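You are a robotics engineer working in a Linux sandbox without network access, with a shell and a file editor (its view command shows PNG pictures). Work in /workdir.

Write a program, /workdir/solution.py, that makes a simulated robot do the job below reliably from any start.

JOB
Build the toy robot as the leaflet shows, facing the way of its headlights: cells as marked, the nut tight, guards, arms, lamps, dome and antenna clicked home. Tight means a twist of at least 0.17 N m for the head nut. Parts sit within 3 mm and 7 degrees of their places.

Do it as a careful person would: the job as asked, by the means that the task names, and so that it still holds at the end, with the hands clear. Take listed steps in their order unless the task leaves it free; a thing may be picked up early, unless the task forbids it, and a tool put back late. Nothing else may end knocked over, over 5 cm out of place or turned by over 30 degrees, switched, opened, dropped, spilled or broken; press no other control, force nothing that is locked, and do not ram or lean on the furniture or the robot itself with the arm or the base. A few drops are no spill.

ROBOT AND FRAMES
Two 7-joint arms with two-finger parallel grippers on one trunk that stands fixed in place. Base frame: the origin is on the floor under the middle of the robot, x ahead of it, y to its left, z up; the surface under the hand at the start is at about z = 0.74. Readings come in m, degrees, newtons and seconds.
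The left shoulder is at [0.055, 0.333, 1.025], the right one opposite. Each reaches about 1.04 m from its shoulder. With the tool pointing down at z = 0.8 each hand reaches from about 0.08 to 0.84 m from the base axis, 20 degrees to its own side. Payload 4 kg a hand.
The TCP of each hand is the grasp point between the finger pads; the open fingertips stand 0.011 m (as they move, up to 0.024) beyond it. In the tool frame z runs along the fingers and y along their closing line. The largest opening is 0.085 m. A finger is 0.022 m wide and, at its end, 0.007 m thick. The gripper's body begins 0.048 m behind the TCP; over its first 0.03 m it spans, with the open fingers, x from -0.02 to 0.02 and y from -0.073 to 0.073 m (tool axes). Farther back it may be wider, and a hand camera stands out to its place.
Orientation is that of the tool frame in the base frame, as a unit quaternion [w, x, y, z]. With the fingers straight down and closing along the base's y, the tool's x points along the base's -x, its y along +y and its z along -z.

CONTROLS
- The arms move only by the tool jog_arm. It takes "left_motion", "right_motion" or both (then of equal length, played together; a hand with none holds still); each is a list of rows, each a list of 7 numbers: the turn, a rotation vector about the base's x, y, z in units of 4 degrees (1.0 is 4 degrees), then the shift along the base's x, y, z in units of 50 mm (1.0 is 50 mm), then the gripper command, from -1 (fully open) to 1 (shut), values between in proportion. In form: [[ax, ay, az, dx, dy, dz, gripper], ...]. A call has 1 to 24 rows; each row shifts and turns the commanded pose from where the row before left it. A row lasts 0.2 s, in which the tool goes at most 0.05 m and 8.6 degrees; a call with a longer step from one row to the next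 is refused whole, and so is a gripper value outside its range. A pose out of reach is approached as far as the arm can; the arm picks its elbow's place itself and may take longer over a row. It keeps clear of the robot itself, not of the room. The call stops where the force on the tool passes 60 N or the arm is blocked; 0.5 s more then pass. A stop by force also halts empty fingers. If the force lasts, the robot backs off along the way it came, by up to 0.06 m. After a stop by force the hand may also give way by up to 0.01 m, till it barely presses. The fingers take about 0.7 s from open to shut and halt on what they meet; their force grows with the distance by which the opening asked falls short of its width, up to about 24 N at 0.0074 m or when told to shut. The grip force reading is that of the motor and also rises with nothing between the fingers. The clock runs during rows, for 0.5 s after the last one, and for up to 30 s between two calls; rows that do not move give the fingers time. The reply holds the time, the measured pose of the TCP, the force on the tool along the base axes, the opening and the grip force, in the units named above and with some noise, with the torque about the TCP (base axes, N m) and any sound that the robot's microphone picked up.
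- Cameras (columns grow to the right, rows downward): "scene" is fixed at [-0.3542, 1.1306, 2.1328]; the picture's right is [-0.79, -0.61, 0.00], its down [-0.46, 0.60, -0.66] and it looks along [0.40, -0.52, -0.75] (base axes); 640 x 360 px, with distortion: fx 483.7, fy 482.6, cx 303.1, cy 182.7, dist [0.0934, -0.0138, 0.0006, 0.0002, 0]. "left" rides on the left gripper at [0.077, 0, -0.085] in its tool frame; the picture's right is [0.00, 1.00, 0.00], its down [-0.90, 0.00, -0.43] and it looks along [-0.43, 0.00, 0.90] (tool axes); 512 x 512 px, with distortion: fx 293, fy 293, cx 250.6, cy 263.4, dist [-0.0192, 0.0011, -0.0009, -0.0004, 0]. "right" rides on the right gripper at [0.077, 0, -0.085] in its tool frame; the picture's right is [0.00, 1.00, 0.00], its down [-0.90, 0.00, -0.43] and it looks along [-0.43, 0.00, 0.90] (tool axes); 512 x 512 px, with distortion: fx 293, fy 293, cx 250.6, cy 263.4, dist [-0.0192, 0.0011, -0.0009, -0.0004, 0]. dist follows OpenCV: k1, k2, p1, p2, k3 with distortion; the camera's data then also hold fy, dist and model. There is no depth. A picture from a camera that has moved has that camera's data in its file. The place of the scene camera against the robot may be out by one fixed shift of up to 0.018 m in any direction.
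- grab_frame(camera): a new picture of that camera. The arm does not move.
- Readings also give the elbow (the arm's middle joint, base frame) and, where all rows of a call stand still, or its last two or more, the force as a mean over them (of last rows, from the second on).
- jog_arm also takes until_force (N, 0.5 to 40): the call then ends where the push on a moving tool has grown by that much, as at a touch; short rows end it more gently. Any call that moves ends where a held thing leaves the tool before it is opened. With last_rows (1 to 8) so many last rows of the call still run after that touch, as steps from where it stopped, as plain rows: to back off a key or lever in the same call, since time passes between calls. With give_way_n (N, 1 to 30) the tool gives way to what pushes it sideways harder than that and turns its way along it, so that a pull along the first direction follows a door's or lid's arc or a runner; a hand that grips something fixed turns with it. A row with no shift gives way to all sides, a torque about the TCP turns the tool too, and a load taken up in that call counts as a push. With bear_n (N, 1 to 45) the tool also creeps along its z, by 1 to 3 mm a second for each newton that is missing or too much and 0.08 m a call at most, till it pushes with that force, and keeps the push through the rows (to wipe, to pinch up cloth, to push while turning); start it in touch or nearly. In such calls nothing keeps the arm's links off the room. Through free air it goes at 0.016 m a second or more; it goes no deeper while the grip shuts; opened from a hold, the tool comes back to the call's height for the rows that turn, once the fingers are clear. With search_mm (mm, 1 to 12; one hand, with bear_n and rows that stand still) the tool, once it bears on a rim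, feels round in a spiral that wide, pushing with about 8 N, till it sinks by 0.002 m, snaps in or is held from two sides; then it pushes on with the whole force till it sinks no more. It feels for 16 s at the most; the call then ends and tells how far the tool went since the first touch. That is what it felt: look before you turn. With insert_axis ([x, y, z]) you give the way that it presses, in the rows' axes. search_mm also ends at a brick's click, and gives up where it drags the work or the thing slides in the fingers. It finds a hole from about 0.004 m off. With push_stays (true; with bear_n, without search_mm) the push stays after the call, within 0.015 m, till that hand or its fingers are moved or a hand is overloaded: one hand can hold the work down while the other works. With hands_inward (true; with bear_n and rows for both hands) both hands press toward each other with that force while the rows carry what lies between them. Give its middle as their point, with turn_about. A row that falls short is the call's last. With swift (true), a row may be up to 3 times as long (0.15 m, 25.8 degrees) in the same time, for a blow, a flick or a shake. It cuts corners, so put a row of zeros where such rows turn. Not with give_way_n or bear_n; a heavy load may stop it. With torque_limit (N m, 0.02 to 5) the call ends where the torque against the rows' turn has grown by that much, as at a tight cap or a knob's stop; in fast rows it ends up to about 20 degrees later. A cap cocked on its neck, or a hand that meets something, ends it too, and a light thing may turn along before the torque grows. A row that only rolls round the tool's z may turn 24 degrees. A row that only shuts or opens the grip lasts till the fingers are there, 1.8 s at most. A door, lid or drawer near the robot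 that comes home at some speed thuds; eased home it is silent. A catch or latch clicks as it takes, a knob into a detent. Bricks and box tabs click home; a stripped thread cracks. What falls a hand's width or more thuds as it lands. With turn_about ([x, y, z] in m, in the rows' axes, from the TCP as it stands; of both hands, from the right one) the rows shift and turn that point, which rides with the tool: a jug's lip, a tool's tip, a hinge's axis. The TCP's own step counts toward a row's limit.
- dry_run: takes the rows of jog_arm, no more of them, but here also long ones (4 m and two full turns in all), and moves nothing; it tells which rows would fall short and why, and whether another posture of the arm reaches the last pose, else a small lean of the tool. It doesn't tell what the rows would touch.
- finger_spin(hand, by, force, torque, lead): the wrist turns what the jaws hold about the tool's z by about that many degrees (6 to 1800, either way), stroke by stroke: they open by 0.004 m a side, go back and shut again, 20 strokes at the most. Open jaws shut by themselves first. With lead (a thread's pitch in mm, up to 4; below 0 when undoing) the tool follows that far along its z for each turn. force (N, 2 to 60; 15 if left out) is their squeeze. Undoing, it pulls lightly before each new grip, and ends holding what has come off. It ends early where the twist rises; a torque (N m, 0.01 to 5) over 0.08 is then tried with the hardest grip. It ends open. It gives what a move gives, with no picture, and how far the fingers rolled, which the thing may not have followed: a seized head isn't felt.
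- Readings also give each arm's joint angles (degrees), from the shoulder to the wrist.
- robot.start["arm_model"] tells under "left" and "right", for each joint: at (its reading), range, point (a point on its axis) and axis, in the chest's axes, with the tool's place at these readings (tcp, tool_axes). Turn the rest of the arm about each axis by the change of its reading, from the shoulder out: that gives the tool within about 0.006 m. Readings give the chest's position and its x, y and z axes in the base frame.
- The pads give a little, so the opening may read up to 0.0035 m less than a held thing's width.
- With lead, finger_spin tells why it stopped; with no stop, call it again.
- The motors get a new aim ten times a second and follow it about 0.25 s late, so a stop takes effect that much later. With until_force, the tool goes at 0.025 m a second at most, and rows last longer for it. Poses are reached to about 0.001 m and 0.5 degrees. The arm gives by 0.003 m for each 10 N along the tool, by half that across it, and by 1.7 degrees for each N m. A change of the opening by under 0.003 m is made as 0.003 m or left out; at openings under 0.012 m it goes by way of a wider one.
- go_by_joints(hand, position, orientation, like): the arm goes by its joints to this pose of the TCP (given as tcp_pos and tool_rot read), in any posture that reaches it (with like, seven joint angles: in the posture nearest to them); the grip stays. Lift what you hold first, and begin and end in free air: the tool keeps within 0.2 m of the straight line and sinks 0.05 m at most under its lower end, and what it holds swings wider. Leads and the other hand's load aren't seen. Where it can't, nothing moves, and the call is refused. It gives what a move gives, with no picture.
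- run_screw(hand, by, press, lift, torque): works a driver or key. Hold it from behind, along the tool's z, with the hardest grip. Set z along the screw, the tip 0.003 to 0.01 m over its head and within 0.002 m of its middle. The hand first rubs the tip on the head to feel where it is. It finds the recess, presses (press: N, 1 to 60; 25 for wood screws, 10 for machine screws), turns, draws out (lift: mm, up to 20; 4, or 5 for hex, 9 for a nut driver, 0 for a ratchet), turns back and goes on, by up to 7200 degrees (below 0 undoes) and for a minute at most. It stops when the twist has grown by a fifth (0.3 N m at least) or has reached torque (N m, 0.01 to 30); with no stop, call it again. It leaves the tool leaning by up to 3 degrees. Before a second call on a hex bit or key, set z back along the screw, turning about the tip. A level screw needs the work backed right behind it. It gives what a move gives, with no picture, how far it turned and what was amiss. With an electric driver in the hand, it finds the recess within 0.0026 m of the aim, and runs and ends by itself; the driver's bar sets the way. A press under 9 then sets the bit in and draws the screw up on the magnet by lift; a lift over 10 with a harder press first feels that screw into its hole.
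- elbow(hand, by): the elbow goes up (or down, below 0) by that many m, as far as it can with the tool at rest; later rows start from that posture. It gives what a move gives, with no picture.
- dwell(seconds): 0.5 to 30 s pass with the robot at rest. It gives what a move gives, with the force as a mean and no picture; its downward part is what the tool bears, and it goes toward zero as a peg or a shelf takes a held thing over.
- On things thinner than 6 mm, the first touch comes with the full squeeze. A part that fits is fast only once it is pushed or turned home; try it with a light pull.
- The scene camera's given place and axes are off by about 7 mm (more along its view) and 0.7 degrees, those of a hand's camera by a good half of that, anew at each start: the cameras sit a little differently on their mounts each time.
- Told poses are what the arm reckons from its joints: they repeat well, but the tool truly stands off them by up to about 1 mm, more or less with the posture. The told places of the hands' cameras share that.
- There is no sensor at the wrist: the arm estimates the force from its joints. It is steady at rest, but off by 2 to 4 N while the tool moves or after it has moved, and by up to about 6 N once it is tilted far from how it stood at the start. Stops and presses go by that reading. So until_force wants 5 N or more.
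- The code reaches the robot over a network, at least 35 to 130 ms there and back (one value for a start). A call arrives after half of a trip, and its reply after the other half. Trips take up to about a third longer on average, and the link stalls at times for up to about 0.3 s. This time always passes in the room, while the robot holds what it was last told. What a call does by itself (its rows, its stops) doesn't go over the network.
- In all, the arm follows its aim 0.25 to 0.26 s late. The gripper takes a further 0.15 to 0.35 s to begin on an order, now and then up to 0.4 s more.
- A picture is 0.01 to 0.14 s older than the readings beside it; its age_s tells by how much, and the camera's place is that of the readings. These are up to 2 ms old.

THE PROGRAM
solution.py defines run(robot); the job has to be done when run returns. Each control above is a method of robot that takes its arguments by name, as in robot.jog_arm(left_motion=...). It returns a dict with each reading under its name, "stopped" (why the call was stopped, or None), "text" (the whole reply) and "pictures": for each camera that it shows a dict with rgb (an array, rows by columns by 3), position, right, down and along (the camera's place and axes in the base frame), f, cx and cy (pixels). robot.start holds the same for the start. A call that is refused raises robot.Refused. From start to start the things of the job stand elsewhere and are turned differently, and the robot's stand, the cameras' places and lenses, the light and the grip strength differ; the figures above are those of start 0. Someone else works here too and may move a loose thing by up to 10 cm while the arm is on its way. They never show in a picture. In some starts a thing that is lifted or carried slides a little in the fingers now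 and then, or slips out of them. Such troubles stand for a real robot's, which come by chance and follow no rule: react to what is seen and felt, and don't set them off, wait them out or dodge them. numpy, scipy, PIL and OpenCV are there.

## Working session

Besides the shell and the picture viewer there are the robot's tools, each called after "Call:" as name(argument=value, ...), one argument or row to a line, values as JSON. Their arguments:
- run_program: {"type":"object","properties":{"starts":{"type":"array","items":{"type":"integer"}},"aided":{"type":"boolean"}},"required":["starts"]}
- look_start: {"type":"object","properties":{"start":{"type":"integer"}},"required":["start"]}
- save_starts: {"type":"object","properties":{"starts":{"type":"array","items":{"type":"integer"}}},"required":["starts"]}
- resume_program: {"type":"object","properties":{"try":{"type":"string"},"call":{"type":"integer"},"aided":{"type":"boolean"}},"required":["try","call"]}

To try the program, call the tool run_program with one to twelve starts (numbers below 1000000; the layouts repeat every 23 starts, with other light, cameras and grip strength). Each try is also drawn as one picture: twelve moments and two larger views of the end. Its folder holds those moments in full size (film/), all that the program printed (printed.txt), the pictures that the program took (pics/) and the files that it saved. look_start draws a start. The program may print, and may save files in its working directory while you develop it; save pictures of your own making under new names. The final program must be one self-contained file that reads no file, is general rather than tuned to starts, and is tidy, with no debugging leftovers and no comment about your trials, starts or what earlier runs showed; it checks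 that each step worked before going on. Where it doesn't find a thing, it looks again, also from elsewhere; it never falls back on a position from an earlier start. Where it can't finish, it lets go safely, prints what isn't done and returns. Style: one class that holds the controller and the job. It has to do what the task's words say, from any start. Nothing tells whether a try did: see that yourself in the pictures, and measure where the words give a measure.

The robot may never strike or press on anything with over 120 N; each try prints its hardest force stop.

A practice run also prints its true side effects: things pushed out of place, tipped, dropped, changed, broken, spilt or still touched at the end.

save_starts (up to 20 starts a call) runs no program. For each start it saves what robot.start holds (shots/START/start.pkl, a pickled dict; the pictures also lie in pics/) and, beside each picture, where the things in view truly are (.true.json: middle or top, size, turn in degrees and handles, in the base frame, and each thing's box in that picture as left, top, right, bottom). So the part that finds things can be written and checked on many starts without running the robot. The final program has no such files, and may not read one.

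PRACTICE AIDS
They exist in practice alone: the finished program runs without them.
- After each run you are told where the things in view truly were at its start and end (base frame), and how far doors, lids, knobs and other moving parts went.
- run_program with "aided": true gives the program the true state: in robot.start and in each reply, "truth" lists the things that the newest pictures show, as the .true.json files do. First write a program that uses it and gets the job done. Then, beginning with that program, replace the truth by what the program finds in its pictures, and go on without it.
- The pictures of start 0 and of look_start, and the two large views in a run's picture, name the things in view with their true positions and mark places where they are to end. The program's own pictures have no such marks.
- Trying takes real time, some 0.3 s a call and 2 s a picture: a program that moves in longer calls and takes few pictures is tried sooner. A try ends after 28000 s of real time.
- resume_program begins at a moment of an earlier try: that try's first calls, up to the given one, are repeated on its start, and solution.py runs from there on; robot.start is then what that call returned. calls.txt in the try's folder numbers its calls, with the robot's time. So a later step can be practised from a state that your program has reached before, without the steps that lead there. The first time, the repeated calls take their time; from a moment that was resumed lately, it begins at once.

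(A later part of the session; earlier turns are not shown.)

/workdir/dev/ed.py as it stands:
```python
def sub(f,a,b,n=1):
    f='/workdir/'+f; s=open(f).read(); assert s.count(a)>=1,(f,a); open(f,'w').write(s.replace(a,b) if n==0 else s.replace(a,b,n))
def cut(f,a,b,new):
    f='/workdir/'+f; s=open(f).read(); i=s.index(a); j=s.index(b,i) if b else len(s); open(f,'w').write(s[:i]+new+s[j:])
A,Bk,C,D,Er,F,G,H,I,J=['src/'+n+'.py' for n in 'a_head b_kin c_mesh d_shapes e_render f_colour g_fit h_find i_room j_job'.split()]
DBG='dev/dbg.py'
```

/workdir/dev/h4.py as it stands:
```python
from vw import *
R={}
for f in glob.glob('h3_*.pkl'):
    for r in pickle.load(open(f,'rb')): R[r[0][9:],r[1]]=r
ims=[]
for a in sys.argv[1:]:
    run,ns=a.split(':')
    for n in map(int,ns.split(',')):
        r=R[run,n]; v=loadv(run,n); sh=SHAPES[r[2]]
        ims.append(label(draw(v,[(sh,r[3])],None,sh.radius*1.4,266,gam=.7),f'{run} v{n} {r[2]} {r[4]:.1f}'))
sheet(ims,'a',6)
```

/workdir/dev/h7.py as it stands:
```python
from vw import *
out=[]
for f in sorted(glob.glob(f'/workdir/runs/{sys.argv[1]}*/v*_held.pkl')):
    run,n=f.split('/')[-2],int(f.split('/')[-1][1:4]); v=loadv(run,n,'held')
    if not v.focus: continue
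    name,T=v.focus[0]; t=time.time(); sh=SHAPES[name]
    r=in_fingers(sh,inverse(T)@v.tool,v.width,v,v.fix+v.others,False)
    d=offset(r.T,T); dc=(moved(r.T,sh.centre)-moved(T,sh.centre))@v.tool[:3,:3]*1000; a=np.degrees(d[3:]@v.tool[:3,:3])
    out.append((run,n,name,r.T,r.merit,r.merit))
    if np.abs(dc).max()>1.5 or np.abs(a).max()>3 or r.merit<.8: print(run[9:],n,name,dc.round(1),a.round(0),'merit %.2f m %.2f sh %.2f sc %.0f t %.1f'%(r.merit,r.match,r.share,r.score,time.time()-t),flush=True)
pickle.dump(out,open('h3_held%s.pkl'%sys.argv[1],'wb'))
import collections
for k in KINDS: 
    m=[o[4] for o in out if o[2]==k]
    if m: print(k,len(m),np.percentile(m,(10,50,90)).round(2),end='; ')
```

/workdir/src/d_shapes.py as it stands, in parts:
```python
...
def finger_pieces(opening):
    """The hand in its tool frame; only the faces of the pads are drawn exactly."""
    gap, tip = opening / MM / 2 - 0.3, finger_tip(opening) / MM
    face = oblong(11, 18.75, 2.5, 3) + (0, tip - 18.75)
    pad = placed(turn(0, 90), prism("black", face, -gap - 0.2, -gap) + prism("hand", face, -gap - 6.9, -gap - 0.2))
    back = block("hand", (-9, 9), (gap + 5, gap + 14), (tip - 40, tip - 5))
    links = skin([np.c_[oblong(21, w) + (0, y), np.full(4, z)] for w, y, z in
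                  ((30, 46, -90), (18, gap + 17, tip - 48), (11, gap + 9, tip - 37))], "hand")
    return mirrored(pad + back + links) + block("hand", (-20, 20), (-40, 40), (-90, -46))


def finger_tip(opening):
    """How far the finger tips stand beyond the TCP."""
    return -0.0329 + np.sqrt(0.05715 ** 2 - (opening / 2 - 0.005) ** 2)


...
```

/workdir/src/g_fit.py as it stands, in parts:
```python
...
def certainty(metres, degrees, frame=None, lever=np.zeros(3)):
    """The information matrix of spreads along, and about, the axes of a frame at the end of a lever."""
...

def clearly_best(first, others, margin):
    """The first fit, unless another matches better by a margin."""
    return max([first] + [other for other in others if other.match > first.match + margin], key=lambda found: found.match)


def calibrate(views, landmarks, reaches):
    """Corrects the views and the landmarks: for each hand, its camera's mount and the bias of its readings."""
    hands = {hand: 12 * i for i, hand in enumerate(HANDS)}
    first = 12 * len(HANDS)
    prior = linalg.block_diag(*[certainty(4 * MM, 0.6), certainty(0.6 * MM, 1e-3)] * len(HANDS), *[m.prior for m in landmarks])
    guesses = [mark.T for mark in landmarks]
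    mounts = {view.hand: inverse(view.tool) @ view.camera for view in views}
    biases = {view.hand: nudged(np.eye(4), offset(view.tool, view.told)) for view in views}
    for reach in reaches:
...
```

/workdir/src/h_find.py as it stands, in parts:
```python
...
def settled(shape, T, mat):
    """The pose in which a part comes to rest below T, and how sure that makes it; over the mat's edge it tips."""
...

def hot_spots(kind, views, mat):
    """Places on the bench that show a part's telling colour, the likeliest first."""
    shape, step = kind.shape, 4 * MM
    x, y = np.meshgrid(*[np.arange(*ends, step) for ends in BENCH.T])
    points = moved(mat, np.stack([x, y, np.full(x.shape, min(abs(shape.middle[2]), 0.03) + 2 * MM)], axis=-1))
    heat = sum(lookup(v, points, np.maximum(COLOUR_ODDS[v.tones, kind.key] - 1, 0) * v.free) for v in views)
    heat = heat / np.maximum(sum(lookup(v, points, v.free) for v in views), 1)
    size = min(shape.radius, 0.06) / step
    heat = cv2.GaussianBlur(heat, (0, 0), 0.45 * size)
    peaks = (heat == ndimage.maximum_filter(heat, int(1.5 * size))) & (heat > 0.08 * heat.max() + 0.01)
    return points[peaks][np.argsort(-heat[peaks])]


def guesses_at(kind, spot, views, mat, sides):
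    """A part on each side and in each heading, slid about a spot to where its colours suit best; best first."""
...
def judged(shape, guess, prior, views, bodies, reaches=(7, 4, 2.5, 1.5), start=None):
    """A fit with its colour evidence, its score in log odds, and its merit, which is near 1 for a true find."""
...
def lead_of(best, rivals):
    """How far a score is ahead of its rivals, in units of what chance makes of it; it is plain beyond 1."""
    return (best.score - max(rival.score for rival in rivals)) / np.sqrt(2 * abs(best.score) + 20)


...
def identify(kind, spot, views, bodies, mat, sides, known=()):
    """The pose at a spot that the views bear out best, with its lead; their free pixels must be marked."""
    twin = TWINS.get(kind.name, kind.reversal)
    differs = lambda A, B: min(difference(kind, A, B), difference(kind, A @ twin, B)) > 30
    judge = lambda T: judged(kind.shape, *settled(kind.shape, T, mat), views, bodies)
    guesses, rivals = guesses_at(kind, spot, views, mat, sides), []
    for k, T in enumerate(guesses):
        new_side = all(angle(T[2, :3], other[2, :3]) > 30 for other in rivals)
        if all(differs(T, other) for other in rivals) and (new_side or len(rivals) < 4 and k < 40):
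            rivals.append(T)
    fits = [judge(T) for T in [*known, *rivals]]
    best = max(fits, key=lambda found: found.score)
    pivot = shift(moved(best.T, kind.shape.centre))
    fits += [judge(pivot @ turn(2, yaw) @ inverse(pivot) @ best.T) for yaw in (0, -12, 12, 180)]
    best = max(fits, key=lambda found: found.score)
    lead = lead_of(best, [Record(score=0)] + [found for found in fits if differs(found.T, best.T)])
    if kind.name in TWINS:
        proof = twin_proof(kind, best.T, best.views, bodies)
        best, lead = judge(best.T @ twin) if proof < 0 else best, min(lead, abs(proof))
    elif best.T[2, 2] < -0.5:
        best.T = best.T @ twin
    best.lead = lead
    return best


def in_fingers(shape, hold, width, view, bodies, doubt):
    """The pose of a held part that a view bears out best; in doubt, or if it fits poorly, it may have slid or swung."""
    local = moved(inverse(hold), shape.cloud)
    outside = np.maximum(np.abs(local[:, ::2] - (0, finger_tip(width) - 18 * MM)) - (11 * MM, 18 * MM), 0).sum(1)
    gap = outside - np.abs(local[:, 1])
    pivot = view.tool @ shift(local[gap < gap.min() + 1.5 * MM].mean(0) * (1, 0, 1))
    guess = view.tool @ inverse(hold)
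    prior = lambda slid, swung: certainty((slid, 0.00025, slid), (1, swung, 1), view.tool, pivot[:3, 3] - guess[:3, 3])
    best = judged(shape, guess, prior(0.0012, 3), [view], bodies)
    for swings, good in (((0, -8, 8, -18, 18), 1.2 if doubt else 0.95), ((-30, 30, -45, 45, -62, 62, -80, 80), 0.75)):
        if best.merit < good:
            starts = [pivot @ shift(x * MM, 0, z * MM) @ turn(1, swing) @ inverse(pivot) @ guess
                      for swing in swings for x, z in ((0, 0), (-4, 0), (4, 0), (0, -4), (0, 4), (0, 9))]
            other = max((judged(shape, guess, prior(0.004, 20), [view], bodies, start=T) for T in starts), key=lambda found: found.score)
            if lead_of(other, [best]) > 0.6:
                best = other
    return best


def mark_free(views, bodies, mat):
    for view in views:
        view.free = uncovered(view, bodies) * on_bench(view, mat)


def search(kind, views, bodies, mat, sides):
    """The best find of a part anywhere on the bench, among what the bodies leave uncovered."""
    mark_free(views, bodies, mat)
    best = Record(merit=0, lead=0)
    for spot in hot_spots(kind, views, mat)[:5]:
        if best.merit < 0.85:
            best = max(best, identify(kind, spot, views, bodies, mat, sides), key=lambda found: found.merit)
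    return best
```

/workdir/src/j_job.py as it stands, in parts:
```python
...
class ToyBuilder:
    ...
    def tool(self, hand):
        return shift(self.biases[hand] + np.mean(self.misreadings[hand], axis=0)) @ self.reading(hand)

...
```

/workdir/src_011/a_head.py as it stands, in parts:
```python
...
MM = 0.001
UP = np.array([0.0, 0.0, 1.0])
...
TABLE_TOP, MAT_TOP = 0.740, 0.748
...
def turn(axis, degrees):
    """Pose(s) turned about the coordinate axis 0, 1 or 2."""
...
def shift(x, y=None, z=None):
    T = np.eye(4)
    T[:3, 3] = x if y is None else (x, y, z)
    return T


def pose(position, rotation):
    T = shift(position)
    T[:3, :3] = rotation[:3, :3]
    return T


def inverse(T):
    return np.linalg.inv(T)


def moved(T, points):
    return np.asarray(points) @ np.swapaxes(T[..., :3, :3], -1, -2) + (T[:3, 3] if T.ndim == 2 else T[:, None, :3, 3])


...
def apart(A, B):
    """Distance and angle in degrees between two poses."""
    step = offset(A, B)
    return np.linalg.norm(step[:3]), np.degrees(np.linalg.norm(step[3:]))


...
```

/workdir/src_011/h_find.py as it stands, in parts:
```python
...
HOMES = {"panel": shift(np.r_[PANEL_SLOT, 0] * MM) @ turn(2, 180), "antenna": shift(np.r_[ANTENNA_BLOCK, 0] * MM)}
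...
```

```bash
cd /workdir/dev; cat > e2.py <<'E'
from ed import *
sub(D,"((30, 46, -90), (18, gap + 17, tip - 48), (11, gap + 9, tip - 37))], \"hand\")","((32, 44, -90), (16.5, gap + 18.5, tip - 48), (9.7, gap + 10.3, tip - 37))], \"hand\")")
cut(G,"def clearly_best","def calibrate","")
cut(H,"def in_fingers","def mark_free",'''def in_fingers(shape, hold, width, view, bodies, doubt):
    """The pose of a held part that a view bears out best. It may have slid; the farther it would have swung, the
    poorer the fit must be, and the plainer the lead."""
    local = moved(inverse(hold), shape.cloud)
    outside = np.maximum(np.abs(local[:, ::2] - (0, finger_tip(width) - 18 * MM)) - (11 * MM, 18 * MM), 0).sum(1)
    gap = outside - np.abs(local[:, 1])
    pivot = view.tool @ shift(local[gap < gap.min() + 1.5 * MM].mean(0) * (1, 0, 1))
    guess = view.tool @ inverse(hold)
    lever, fall = pivot[:3, 3] - guess[:3, 3], np.degrees(np.arctan2(-view.tool[2, 0], -view.tool[2, 2]))

    def tried(across, along, swung, swings, slides, ways=(0,)):
        fits = []
        for way, swing, slide in itertools.product(ways, swings, slides):
            frame = pivot @ turn(1, way)
            start = frame @ shift(slide * MM * UP) @ turn(1, swing) @ inverse(frame) @ guess
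            prior = certainty((across * MM, 0.25 * MM, along * MM), (1, swung, 1), frame, lever)
            fits.append(judged(shape, guess, prior, [view], bodies, start=start))
        return max(fits, key=lambda found: found.score)

    best = tried(0.8, 1.0, 2, (0,), (0,))
    for good, lead, *search_for in ((np.inf, 0.6, 1.0, 4, 2.5, (0,), (-4, 0, 4, 8), (0, fall)[:1 + (abs(fall) > 15)]),
                                    (np.inf if doubt else 0.85, 1.0, 3, 4, 12, (0, -8, 8, -18, 18), (0, -4, 5)),
                                    (0.7, 2.5, 4, 5, 40, (-30, 30, -45, 45, -62, 62, -80, 80), (0, -4, 5))):
        if best.merit < good and lead_of(other := tried(*search_for), [best]) > lead:
            best = other
    return best


def on_seat(shape, seat, depth, play, views, bodies):
    """The pose at or over a seat that the views bear out best, whether that is home, and the lead of that answer."""
    fits = []
    for up in np.r_[np.arange(0, min(depth + 3 * MM, 0.024), 4 * MM), np.arange(0.024, depth + 3 * MM, 7 * MM)]:
        if up < 0.024 or max(found.merit for found in fits) < 0.85:
            fits.append(judged(shape, shift(up * UP) @ seat, certainty((0.0007, 0.0007, 0.002), (2, 2, 3)), views, bodies, (4, 2.5, 1.5)))
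            fits[-1].home = np.all(np.less(apart(fits[-1].T, seat), (play, 5)))
    best = max(fits, key=lambda found: found.score)
    best.lead = lead_of(best, [Record(score=0)] + [found for found in fits if found.home != best.home])
    return best


''')
sub(H,'''    judge = lambda T: judged(kind.shape, *settled(kind.shape, T, mat), views, bodies)
    guesses, rivals = guesses_at(kind, spot, views, mat, sides), []
''','''    homes = [home for home in stand_of(kind, mat) if np.linalg.norm((home[:3, 3] - spot)[:2]) < 0.03]
    stood = lambda T: (pose(np.r_[T[:2, 3], MAT_TOP], T), certainty((0.002, 0.002, 0.0006), (3, 3, 2)))
    judge = lambda T: judged(kind.shape, *(stood(T) if homes and T[2, 2] > 0.9 else settled(kind.shape, T, mat)), views, bodies)
    guesses, rivals = guesses_at(kind, spot, views, mat, sides), []
''')
sub(H,"for T in [*known, *rivals]]","for T in [*known, *homes, *rivals]]")
sub(H,"for spot in hot_spots(kind, views, mat)[:5]:","for spot in [home[:3, 3] for home in stand_of(kind, mat)] + list(hot_spots(kind, views, mat)[:5]):")
sub(H,'''def hot_spots(''','''def stand_of(kind, mat):
    """A list with a part's pose in its stand, if it has one."""
    return [mat @ HOMES[kind.name]] if kind.name in HOMES else []


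def hot_spots(''')
E
python e2.py; cat d1.py; (./py h7.py 011 > o1.txt &  ./py h7.py 010 > o2.txt; wait); cat o1.txt o2.txt
```

```text
from c1 import *
def homes(mat):
    return {'panel':mat@shift(*np.r_[PANEL_SLOT,0]*MM)@turn(2,180),'antenna':mat@shift(*np.r_[ANTENNA_BLOCK,0]*MM)}
def detect(s,run='008',verbose=True):
    V=load(s,run); t=time.time()
    for v in V: v.tones=colour_index(v,v.image).astype(np.int32)
    calibrate(V,[],(28,20,12,6,3))
    mat=find_mat(V); t1=time.time()-t
    lf=find_leaflet(V,mat.T); t2=time.time()-t
    B=[(LEAFLET,lf.T),(STANDS,mat.T)]; out=[]
    for name,k in [(n,k) for n,k in KINDS.items() for _ in range(k.count)]:
        t3=time.time()
        if name in homes(mat.T):
            for v in V: v.free=uncovered(v,B)
            F=[judged(k.shape,homes(mat.T)[name],certainty([.002,.002,.0005],[3,3,2]),V,B)]; F[0].lead=9
        else: F=[search(k,V,B,mat.T,k.common)]
        if name=='base':
            m=Record(shape=SHAPES[name],T=F[0].T,prior=certainty([.02,.02,.0001],[.02,.02,5]))
            M=calibrate(V,[m],(8,6,4,3,2,1.5)); F[0].T=m.T
            mat=fit(MAT, mat.T, certainty((0.01, 0.01, 1e-4), (0.02, 0.02, 2)), V, [(m.shape,m.T)], (3, 2)); B[1]=(STANDS,mat.T)
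        for f in F: f.name=name; f.time=time.time()-t3; B.append((SHAPES[name],f.T)); out.append(f); f.views=None
    print(s,'mat %.2f leaflet %.2f t %.1f'%(mat.match,lf.match,time.time()-t),' '.join('%s:%.2f/%.1f'%(f.name[:4],f.merit,f.lead) for f in out if f.merit<.95 or f.lead<1))
    old=pickle.load(open(f'det{s}.pkl','rb'))[2]
    for f in out:
        k=KINDS[f.name]; o=min([o for o in old if o.name==f.name],key=lambda o:apart(o.T,f.T)[0]); d=np.linalg.norm(moved(o.T,k.shape.centre)-moved(f.T,k.shape.centre)); a=min(difference(k,o.T,f.T),difference(k,o.T@k.reversal,f.T))
        if d>.002 or a>8: print('   differs',f.name,'%.0f mm %.0f deg up %.0f was %.0f lead %.1f'%(d*1000,a,angle(f.T[:3,2],UP),angle(o.T[:3,2],UP),f.lead))
    return V,mat,lf,out,B
def sheet(V,out,B,size=150):
    ims=[]
    for f in out:
        sh=SHAPES[f.name]; c=moved(f.T,sh.middle)
        def q(v):
            uv,d=project(v,c); return d+(9 if uv.min()<20 or uv.max()>490 or uncovered(v,[])[int(uv[1]),int(uv[0])]<1 else 0)
        v=min(V,key=q)
        ims.append(label(draw(v,[(sh,f.T)],size=size,others=[b for b in B if b[1] is not f.T],half=sh.radius*1.2+.004),'%s %.2f %.2f'%(f.name[:5],f.merit,f.match)))
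    return ims
if __name__=='__main__':
    for s in map(int,sys.argv[1:]): detect(s)
69 43 backpack [  5.7  -0.2 -11.5] [0. 2. 0.] merit 0.54 m 0.47 sh 0.77 sc 518 t 1.6
69 44 backpack [ 4.2  0.  -1.6] [-0. -9. -0.] merit 0.84 m 0.64 sh 0.97 sc 1151 t 0.8
69 45 backpack [ 3.1  0.  -0.6] [ 0. -8. -0.] merit 0.82 m 0.63 sh 0.96 sc 818 t 0.4
69 62 backpack [ 2.   0.3 -2.3] [ 0. 18.  0.] merit 0.78 m 0.54 sh 1.00 sc 1159 t 0.5
80 44 backpack [-0.   0.1  0. ] [0. 0. 0.] merit 0.69 m 0.53 sh 0.90 sc 569 t 1.7
80 45 backpack [-0.  0.  0.] [0. 0. 0.] merit 0.79 m 0.57 sh 0.98 sc 683 t 0.8
80 48 panel [ 3.6  0.5 -9.2] [-1.  1. -0.] merit 1.03 m 0.89 sh 0.95 sc 148 t 0.2
80 49 panel [ 1.9  0.2 -5.2] [-0.  5. -0.] merit 1.05 m 0.88 sh 0.98 sc 135 t 0.2
80 93 arm [ 0.1 -0.1 -0.5] [-3.  0.  0.] merit 0.79 m 0.57 sh 0.98 sc 795 t 0.8
80 94 arm [-0.  -0.1 -0. ] [-5.  1.  0.] merit 0.82 m 0.59 sh 0.99 sc 817 t 0.8
80 95 arm [ 0.5 -0.4 -1.5] [-3.  1.  0.] merit 0.82 m 0.60 sh 0.98 sc 805 t 0.8
80 96 arm [ 0.1 -0.2 -0.4] [-5.  0.  0.] merit 0.80 m 0.58 sh 0.99 sc 814 t 0.8
80 97 arm [ 0.1 -0.1 -0.3] [-5.  0.  1.] merit 0.83 m 0.62 sh 0.98 sc 829 t 0.8
80 98 arm [ 0.1 -0.1 -0.5] [-5.  0.  1.] merit 0.87 m 0.66 sh 0.99 sc 877 t 0.2
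80 99 arm [ 0.2 -0.1 -0.5] [-5.  0.  1.] merit 0.89 m 0.68 sh 0.99 sc 934 t 0.2
80 120 claw [-0.2 -0.   0.1] [ 0. -0.  0.] merit 0.65 m 0.52 sh 0.86 sc 113 t 1.0
80 121 claw [ 0.1 -0.3 -0.4] [ 2. -1.  1.] merit 0.61 m 0.47 sh 0.86 sc 83 t 1.0
80 134 green lamp [-0.1  0.2  0.1] [-0.  1. -1.] merit 0.79 m 0.55 sh 0.99 sc 114 t 0.5
80 135 green lamp [-0.7 -0.1  0.8] [-0.  0. -0.] merit 0.79 m 0.56 sh 0.99 sc 109 t 0.5
80 137 green lamp [ 0.5  0.1 -0.4] [-0. -4.  1.] merit 0.86 m 0.64 sh 1.00 sc 110 t 0.2
80 138 green lamp [ 0.7 -0.1 -1.8] [  0. -38.  -0.] merit 0.90 m 0.68 sh 0.99 sc 138 t 0.4
80 161 red lamp [ 0.9  0.  -0.6] [-0. -4.  0.] merit 0.89 m 0.67 sh 1.00 sc 115 t 0.2
80 165 red lamp [ 0.1  0.1 -0.1] [ 0. -0. -0.] merit 0.79 m 0.56 sh 1.00 sc 89 t 0.5
81 53 panel [ 1.6 -0.5  0.5] [1. 2. 1.] merit 1.03 m 0.91 sh 0.92 sc 120 t 0.2
81 54 panel [-5.6 -0.  -8.3] [  0. -19.  -0.] merit 0.72 m 0.67 sh 0.79 sc 81 t 0.7
81 56 panel [-8.8  0.1 -5.3] [ -0. -19.   0.] merit 0.52 m 0.37 sh 0.86 sc 52 t 1.1
81 57 panel [-1.2 -0.1 -4. ] [ 0. -2.  0.] merit 0.92 m 0.78 sh 0.92 sc 70 t 0.1
81 60 panel [ 0.3  0.8 -8.9] [-1.  5. -0.] merit 0.75 m 0.76 sh 0.74 sc 73 t 0.5
81 61 panel [1.5 1.7 0.1] [-2.  2. -1.] merit 0.73 m 0.67 sh 0.81 sc 53 t 0.6
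81 63 panel [-0.4  0.8 -2.8] [-1.  0. -2.] merit 0.95 m 0.84 sh 0.90 sc 84 t 0.2
81 103 head [ 0. -0. -0.] [ 0. -0.  0.] merit 0.78 m 0.62 sh 0.92 sc 1608 t 1.0
81 104 head [ 0. -0. -0.] [ 0. -0.  0.] merit 0.72 m 0.59 sh 0.88 sc 1392 t 1.1
81 105 head [ 0.1 -0.  -0. ] [0. 0. 0.] merit 0.75 m 0.61 sh 0.89 sc 1498 t 1.1
81 106 head [ 0.1 -0.  -0. ] [0. 0. 0.] merit 0.74 m 0.60 sh 0.89 sc 1469 t 1.1
81 107 head [ 0.1 -0.  -0.1] [0. 0. 0.] merit 0.73 m 0.60 sh 0.89 sc 1447 t 1.1
81 108 head [ 0.1 -0.  -0. ] [0. 0. 0.] merit 0.73 m 0.59 sh 0.89 sc 1445 t 1.1
81 109 head [ 0.1 -0.  -0.1] [0. 0. 0.] merit 0.74 m 0.60 sh 0.89 sc 1463 t 1.1
81 110 head [ 0.1 -0.  -0. ] [ 0. -0.  0.] merit 0.73 m 0.60 sh 0.88 sc 1414 t 1.1
81 111 head [ 0.1 -0.  -0.1] [0. 0. 0.] merit 0.73 m 0.59 sh 0.89 sc 1450 t 1.1
81 112 head [ 0.1 -0.  -0.1] [0. 0. 0.] merit 0.73 m 0.60 sh 0.88 sc 1425 t 1.1
81 121 nut [ 0.3  0.1 -0.5] [ 1.  4. -0.] merit 0.91 m 0.69 sh 1.00 sc 391 t 0.1
81 122 nut [ 0.3 -0.  -0.5] [ 1.  4. -0.] merit 0.94 m 0.73 sh 1.00 sc 409 t 0.1
81 126 arm [ 1.9 -0.4 -5.5] [-0.  7. -1.] merit 0.86 m 0.66 sh 0.97 sc 976 t 0.3
81 133 arm [1.4 0.  1.5] [0. 6. 0.] merit 0.92 m 0.71 sh 1.00 sc 1244 t 0.2
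81 134 arm [ 2.4  0.2 -0.4] [1. 9. 1.] merit 0.91 m 0.69 sh 1.00 sc 1211 t 0.2
81 156 green lamp [-2.1 -0.1  3.3] [  0. -34.  -0.] merit 0.89 m 0.68 sh 1.00 sc 111 t 0.5
81 157 green lamp [-1.6 -0.1  2.6] [ -0. -33.   0.] merit 0.89 m 0.67 sh 1.00 sc 112 t 0.5
81 158 green lamp [ 0.4 -0.  -0.5] [-0.  1.  0.] merit 0.74 m 0.49 sh 1.00 sc 92 t 0.3
torso 8 [1.07 1.07 1.09]; cover 6 [1.1  1.11 1.13]; head 42 [0.73 0.87 0.91]; guard 12 [1.05 1.07 1.08]; panel 16 [0.72 0.95 1.06]; antenna 4 [0.97 0.98 0.98]; waist ring 6 [0.91 1.01 1.12]; arm 20 [0.82 0.87 0.92]; cell 12 [0.94 1.03 1.07]; dome 7 [0.87 0.96 0.98]; backpack 15 [0.73 0.86 0.98]; neck ring 6 [0.97 1.05 1.08]; nut 5 [0.92 0.94 1.03]; claw 8 [0.64 0.84 0.89]; green lamp 18 [0.79 0.9  1.05]; red lamp 16 [0.81 0.93 1.09]; 32 42 backpack [-0.4 -0.   2.9] [ 0. -2.  0.] merit 1.09 m 0.91 sh 1.00 sc 1356 t 0.1
32 47 panel [-0.1 -0.   0.4] [ 0. -1.  0.] merit 0.77 m 0.54 sh 0.99 sc 91 t 0.6
32 97 antenna [0.7 0.  0.4] [-0.  0.  0.] merit 0.74 m 0.56 sh 0.93 sc 165 t 0.9
32 98 antenna [0.7 0.  0.2] [-0.  0.  0.] merit 0.79 m 0.62 sh 0.93 sc 182 t 0.9
48 45 panel [-0.3  0.1  1.6] [-0.  1. -0.] merit 0.93 m 0.76 sh 0.95 sc 105 t 0.2
48 74 claw [ 0.  -0.2  0.2] [1. 1. 1.] merit 0.79 m 0.58 sh 0.97 sc 210 t 0.5
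51 43 panel [-0.5 -0.5  1.7] [1. 1. 0.] merit 0.94 m 0.75 sh 0.98 sc 122 t 0.2
51 44 panel [-0.3 -0.3  1.6] [1. 0. 0.] merit 1.00 m 0.81 sh 0.99 sc 126 t 0.2
53 54 panel [-0.7  0.3  1.9] [-1.  1. -1.] merit 0.94 m 0.74 sh 0.99 sc 124 t 0.2
53 61 head [-2.4 -0.  -1.5] [0. 0. 0.] merit 0.97 m 0.80 sh 0.96 sc 2354 t 0.3
53 62 head [-1.3 -0.1 -0.3] [-0.  4.  0.] merit 0.99 m 0.83 sh 0.96 sc 2319 t 1.1
53 84 claw [-0.2 -0.   0.1] [0. 1. 0.] merit 0.77 m 0.55 sh 0.98 sc 374 t 0.8
53 105 antenna [ 0.9  0.  -0.1] [ 0. -0. -0.] merit 0.80 m 0.64 sh 0.92 sc 209 t 0.9
53 107 antenna [0.7 0.  0.2] [ 0.  0. -0.] merit 0.74 m 0.57 sh 0.92 sc 183 t 1.0
53 108 antenna [0.6 0.  0.4] [ 0.  0. -0.] merit 0.76 m 0.58 sh 0.92 sc 191 t 0.9
53 109 antenna [0.5 0.  0.5] [ 0.  0. -0.] merit 0.79 m 0.63 sh 0.92 sc 194 t 0.9
53 110 antenna [0.8 0.  0.1] [ 0. -0. -0.] merit 0.73 m 0.56 sh 0.91 sc 174 t 0.9
53 111 antenna [ 0.9  0.1 -0.1] [ 0. -2. -0.] merit 0.70 m 0.53 sh 0.91 sc 167 t 0.9
53 112 antenna [0.3 0.  0.7] [-0.  0. -0.] merit 0.71 m 0.54 sh 0.92 sc 177 t 0.8
53 113 antenna [0.2 0.  0.8] [-0.  1.  0.] merit 0.75 m 0.57 sh 0.92 sc 176 t 0.9
53 114 antenna [0.4 0.  0.6] [ 0.  0. -0.] merit 0.70 m 0.53 sh 0.91 sc 168 t 0.9
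57 38 backpack [0. 0. 0.] [ 0. -0.  0.] merit 0.77 m 0.65 sh 0.88 sc 797 t 0.7
57 43 panel [ 1.8  0.2 -5.4] [ 0.  6. -0.] merit 1.07 m 0.92 sh 0.97 sc 131 t 0.2
57 54 nut [ 2.5 -0.1 -6.9] [ 0. 11. -0.] merit 0.67 m 0.46 sh 0.95 sc 172 t 0.9
57 58 nut [-0.9  0.  -0. ] [-1. -5.  0.] merit 1.00 m 0.81 sh 0.99 sc 399 t 0.2
57 61 nut [-0.4  0.   1.6] [-0.  4.  0.] merit 1.01 m 0.82 sh 1.00 sc 311 t 0.2
torso 10 [1.03 1.1  1.1 ]; cover 10 [1.1  1.12 1.14]; head 8 [0.89 0.92 0.98]; guard 25 [1.07 1.08 1.09]; panel 10 [0.91 0.98 1.07]; antenna 15 [0.71 0.76 0.88]; waist ring 10 [1.07 1.13 1.14]; arm 17 [0.89 0.97 1.  ]; cell 23 [0.89 1.02 1.09]; dome 4 [0.88 0.95 0.99]; backpack 12 [0.87 0.97 1.05]; neck ring 12 [0.96 1.02 1.11]; nut 11 [1.   1.08 1.11]; claw 19 [0.81 0.87 0.91]; green lamp 4 [0.94 0.98 1.01]; red lamp 4 [0.99 1.07 1.12]; 
```

```bash
cd /workdir/dev; ./py h4.py 80:48,49,120,138,44,93 57:43,54,38 81:54,56,60,61,156,158,110 53:84,111 2>&1 | tail -3; grep -h "v4[89] held\|v13[3-9] held" ../runs/011_start80/log.txt;  grep -h "v43 held\|v5[34] held" ../runs/010_start57/log.txt; grep -h "v15[4-9] " ../runs/011_start81/log.txt
```

```text
    v48 held [0.4 -0.4 -0.4 | 0.5 0.3 -0.2] m=0.71 n=44
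    v49 held [0.3 0.2 -0.6 | -0.3 0.0 0.3] m=0.82 n=41
    v134 held [-0.5 -0.1 -1.2 | 0.2 2.7 0.0] m=0.42 n=149
    v135 held [-0.9 0.3 0.6 | -0.5 1.8 0.7] m=0.38 n=129
    v136 held [0.4 0.1 3.0 | -0.1 -17.2 0.4] m=0.41 n=120
    v137 held [-0.9 -0.1 1.0 | 0.2 -1.5 0.2] m=0.36 n=135
    v138 held [0.5 0.1 1.4 | -0.2 -28.6 -0.1] m=0.54 n=83
    v43 held [0.4 0.2 -0.3 | -0.2 0.3 0.1] m=0.74 n=63
    v54 held [0.1 -0.0 1.0 | 0.2 -0.3 -1.6] m=0.43 n=240
    v154 inspect [-0.1 0.2 0.6 | 0.7 -0.8 1.0] m=0.59 lead 1.08 merit 0.73
    v155 held [-3.3 -0.2 0.9 | 0.5 3.6 0.4] m=0.47 n=143
    v155 toy [0.8 1.8 0.4 | 0.2 0.2 0.3] m=0.44 parent [0.2 0.0 -0.0 | -0.6 -0.5 0.1] m=0.71
    v156 held [-0.8 -0.1 1.0 | 0.2 -0.1 -0.0] m=0.35 n=134
    v156 toy [-0.4 -0.2 0.1 | -0.1 0.1 0.1] m=0.45 parent [-0.0 -0.2 -0.3 | 0.4 0.0 -0.0] m=0.58
    v157 held [-0.7 0.1 0.8 | -0.2 -0.1 0.0] m=0.35 n=136
    v157 toy [0.8 -0.6 -0.0 | -0.0 0.1 -0.1] m=0.42 parent [0.0 -0.1 -0.1 | 0.1 -0.1 -0.0] m=0.58
    v158 held [1.7 0.1 -3.3 | -0.2 7.5 -0.3] m=0.52 n=151
    v159 inspect [-1.2 -14.4 -0.1 | 0.0 0.0 178.7] m=1.00 lead 1.30 merit 1.04
```

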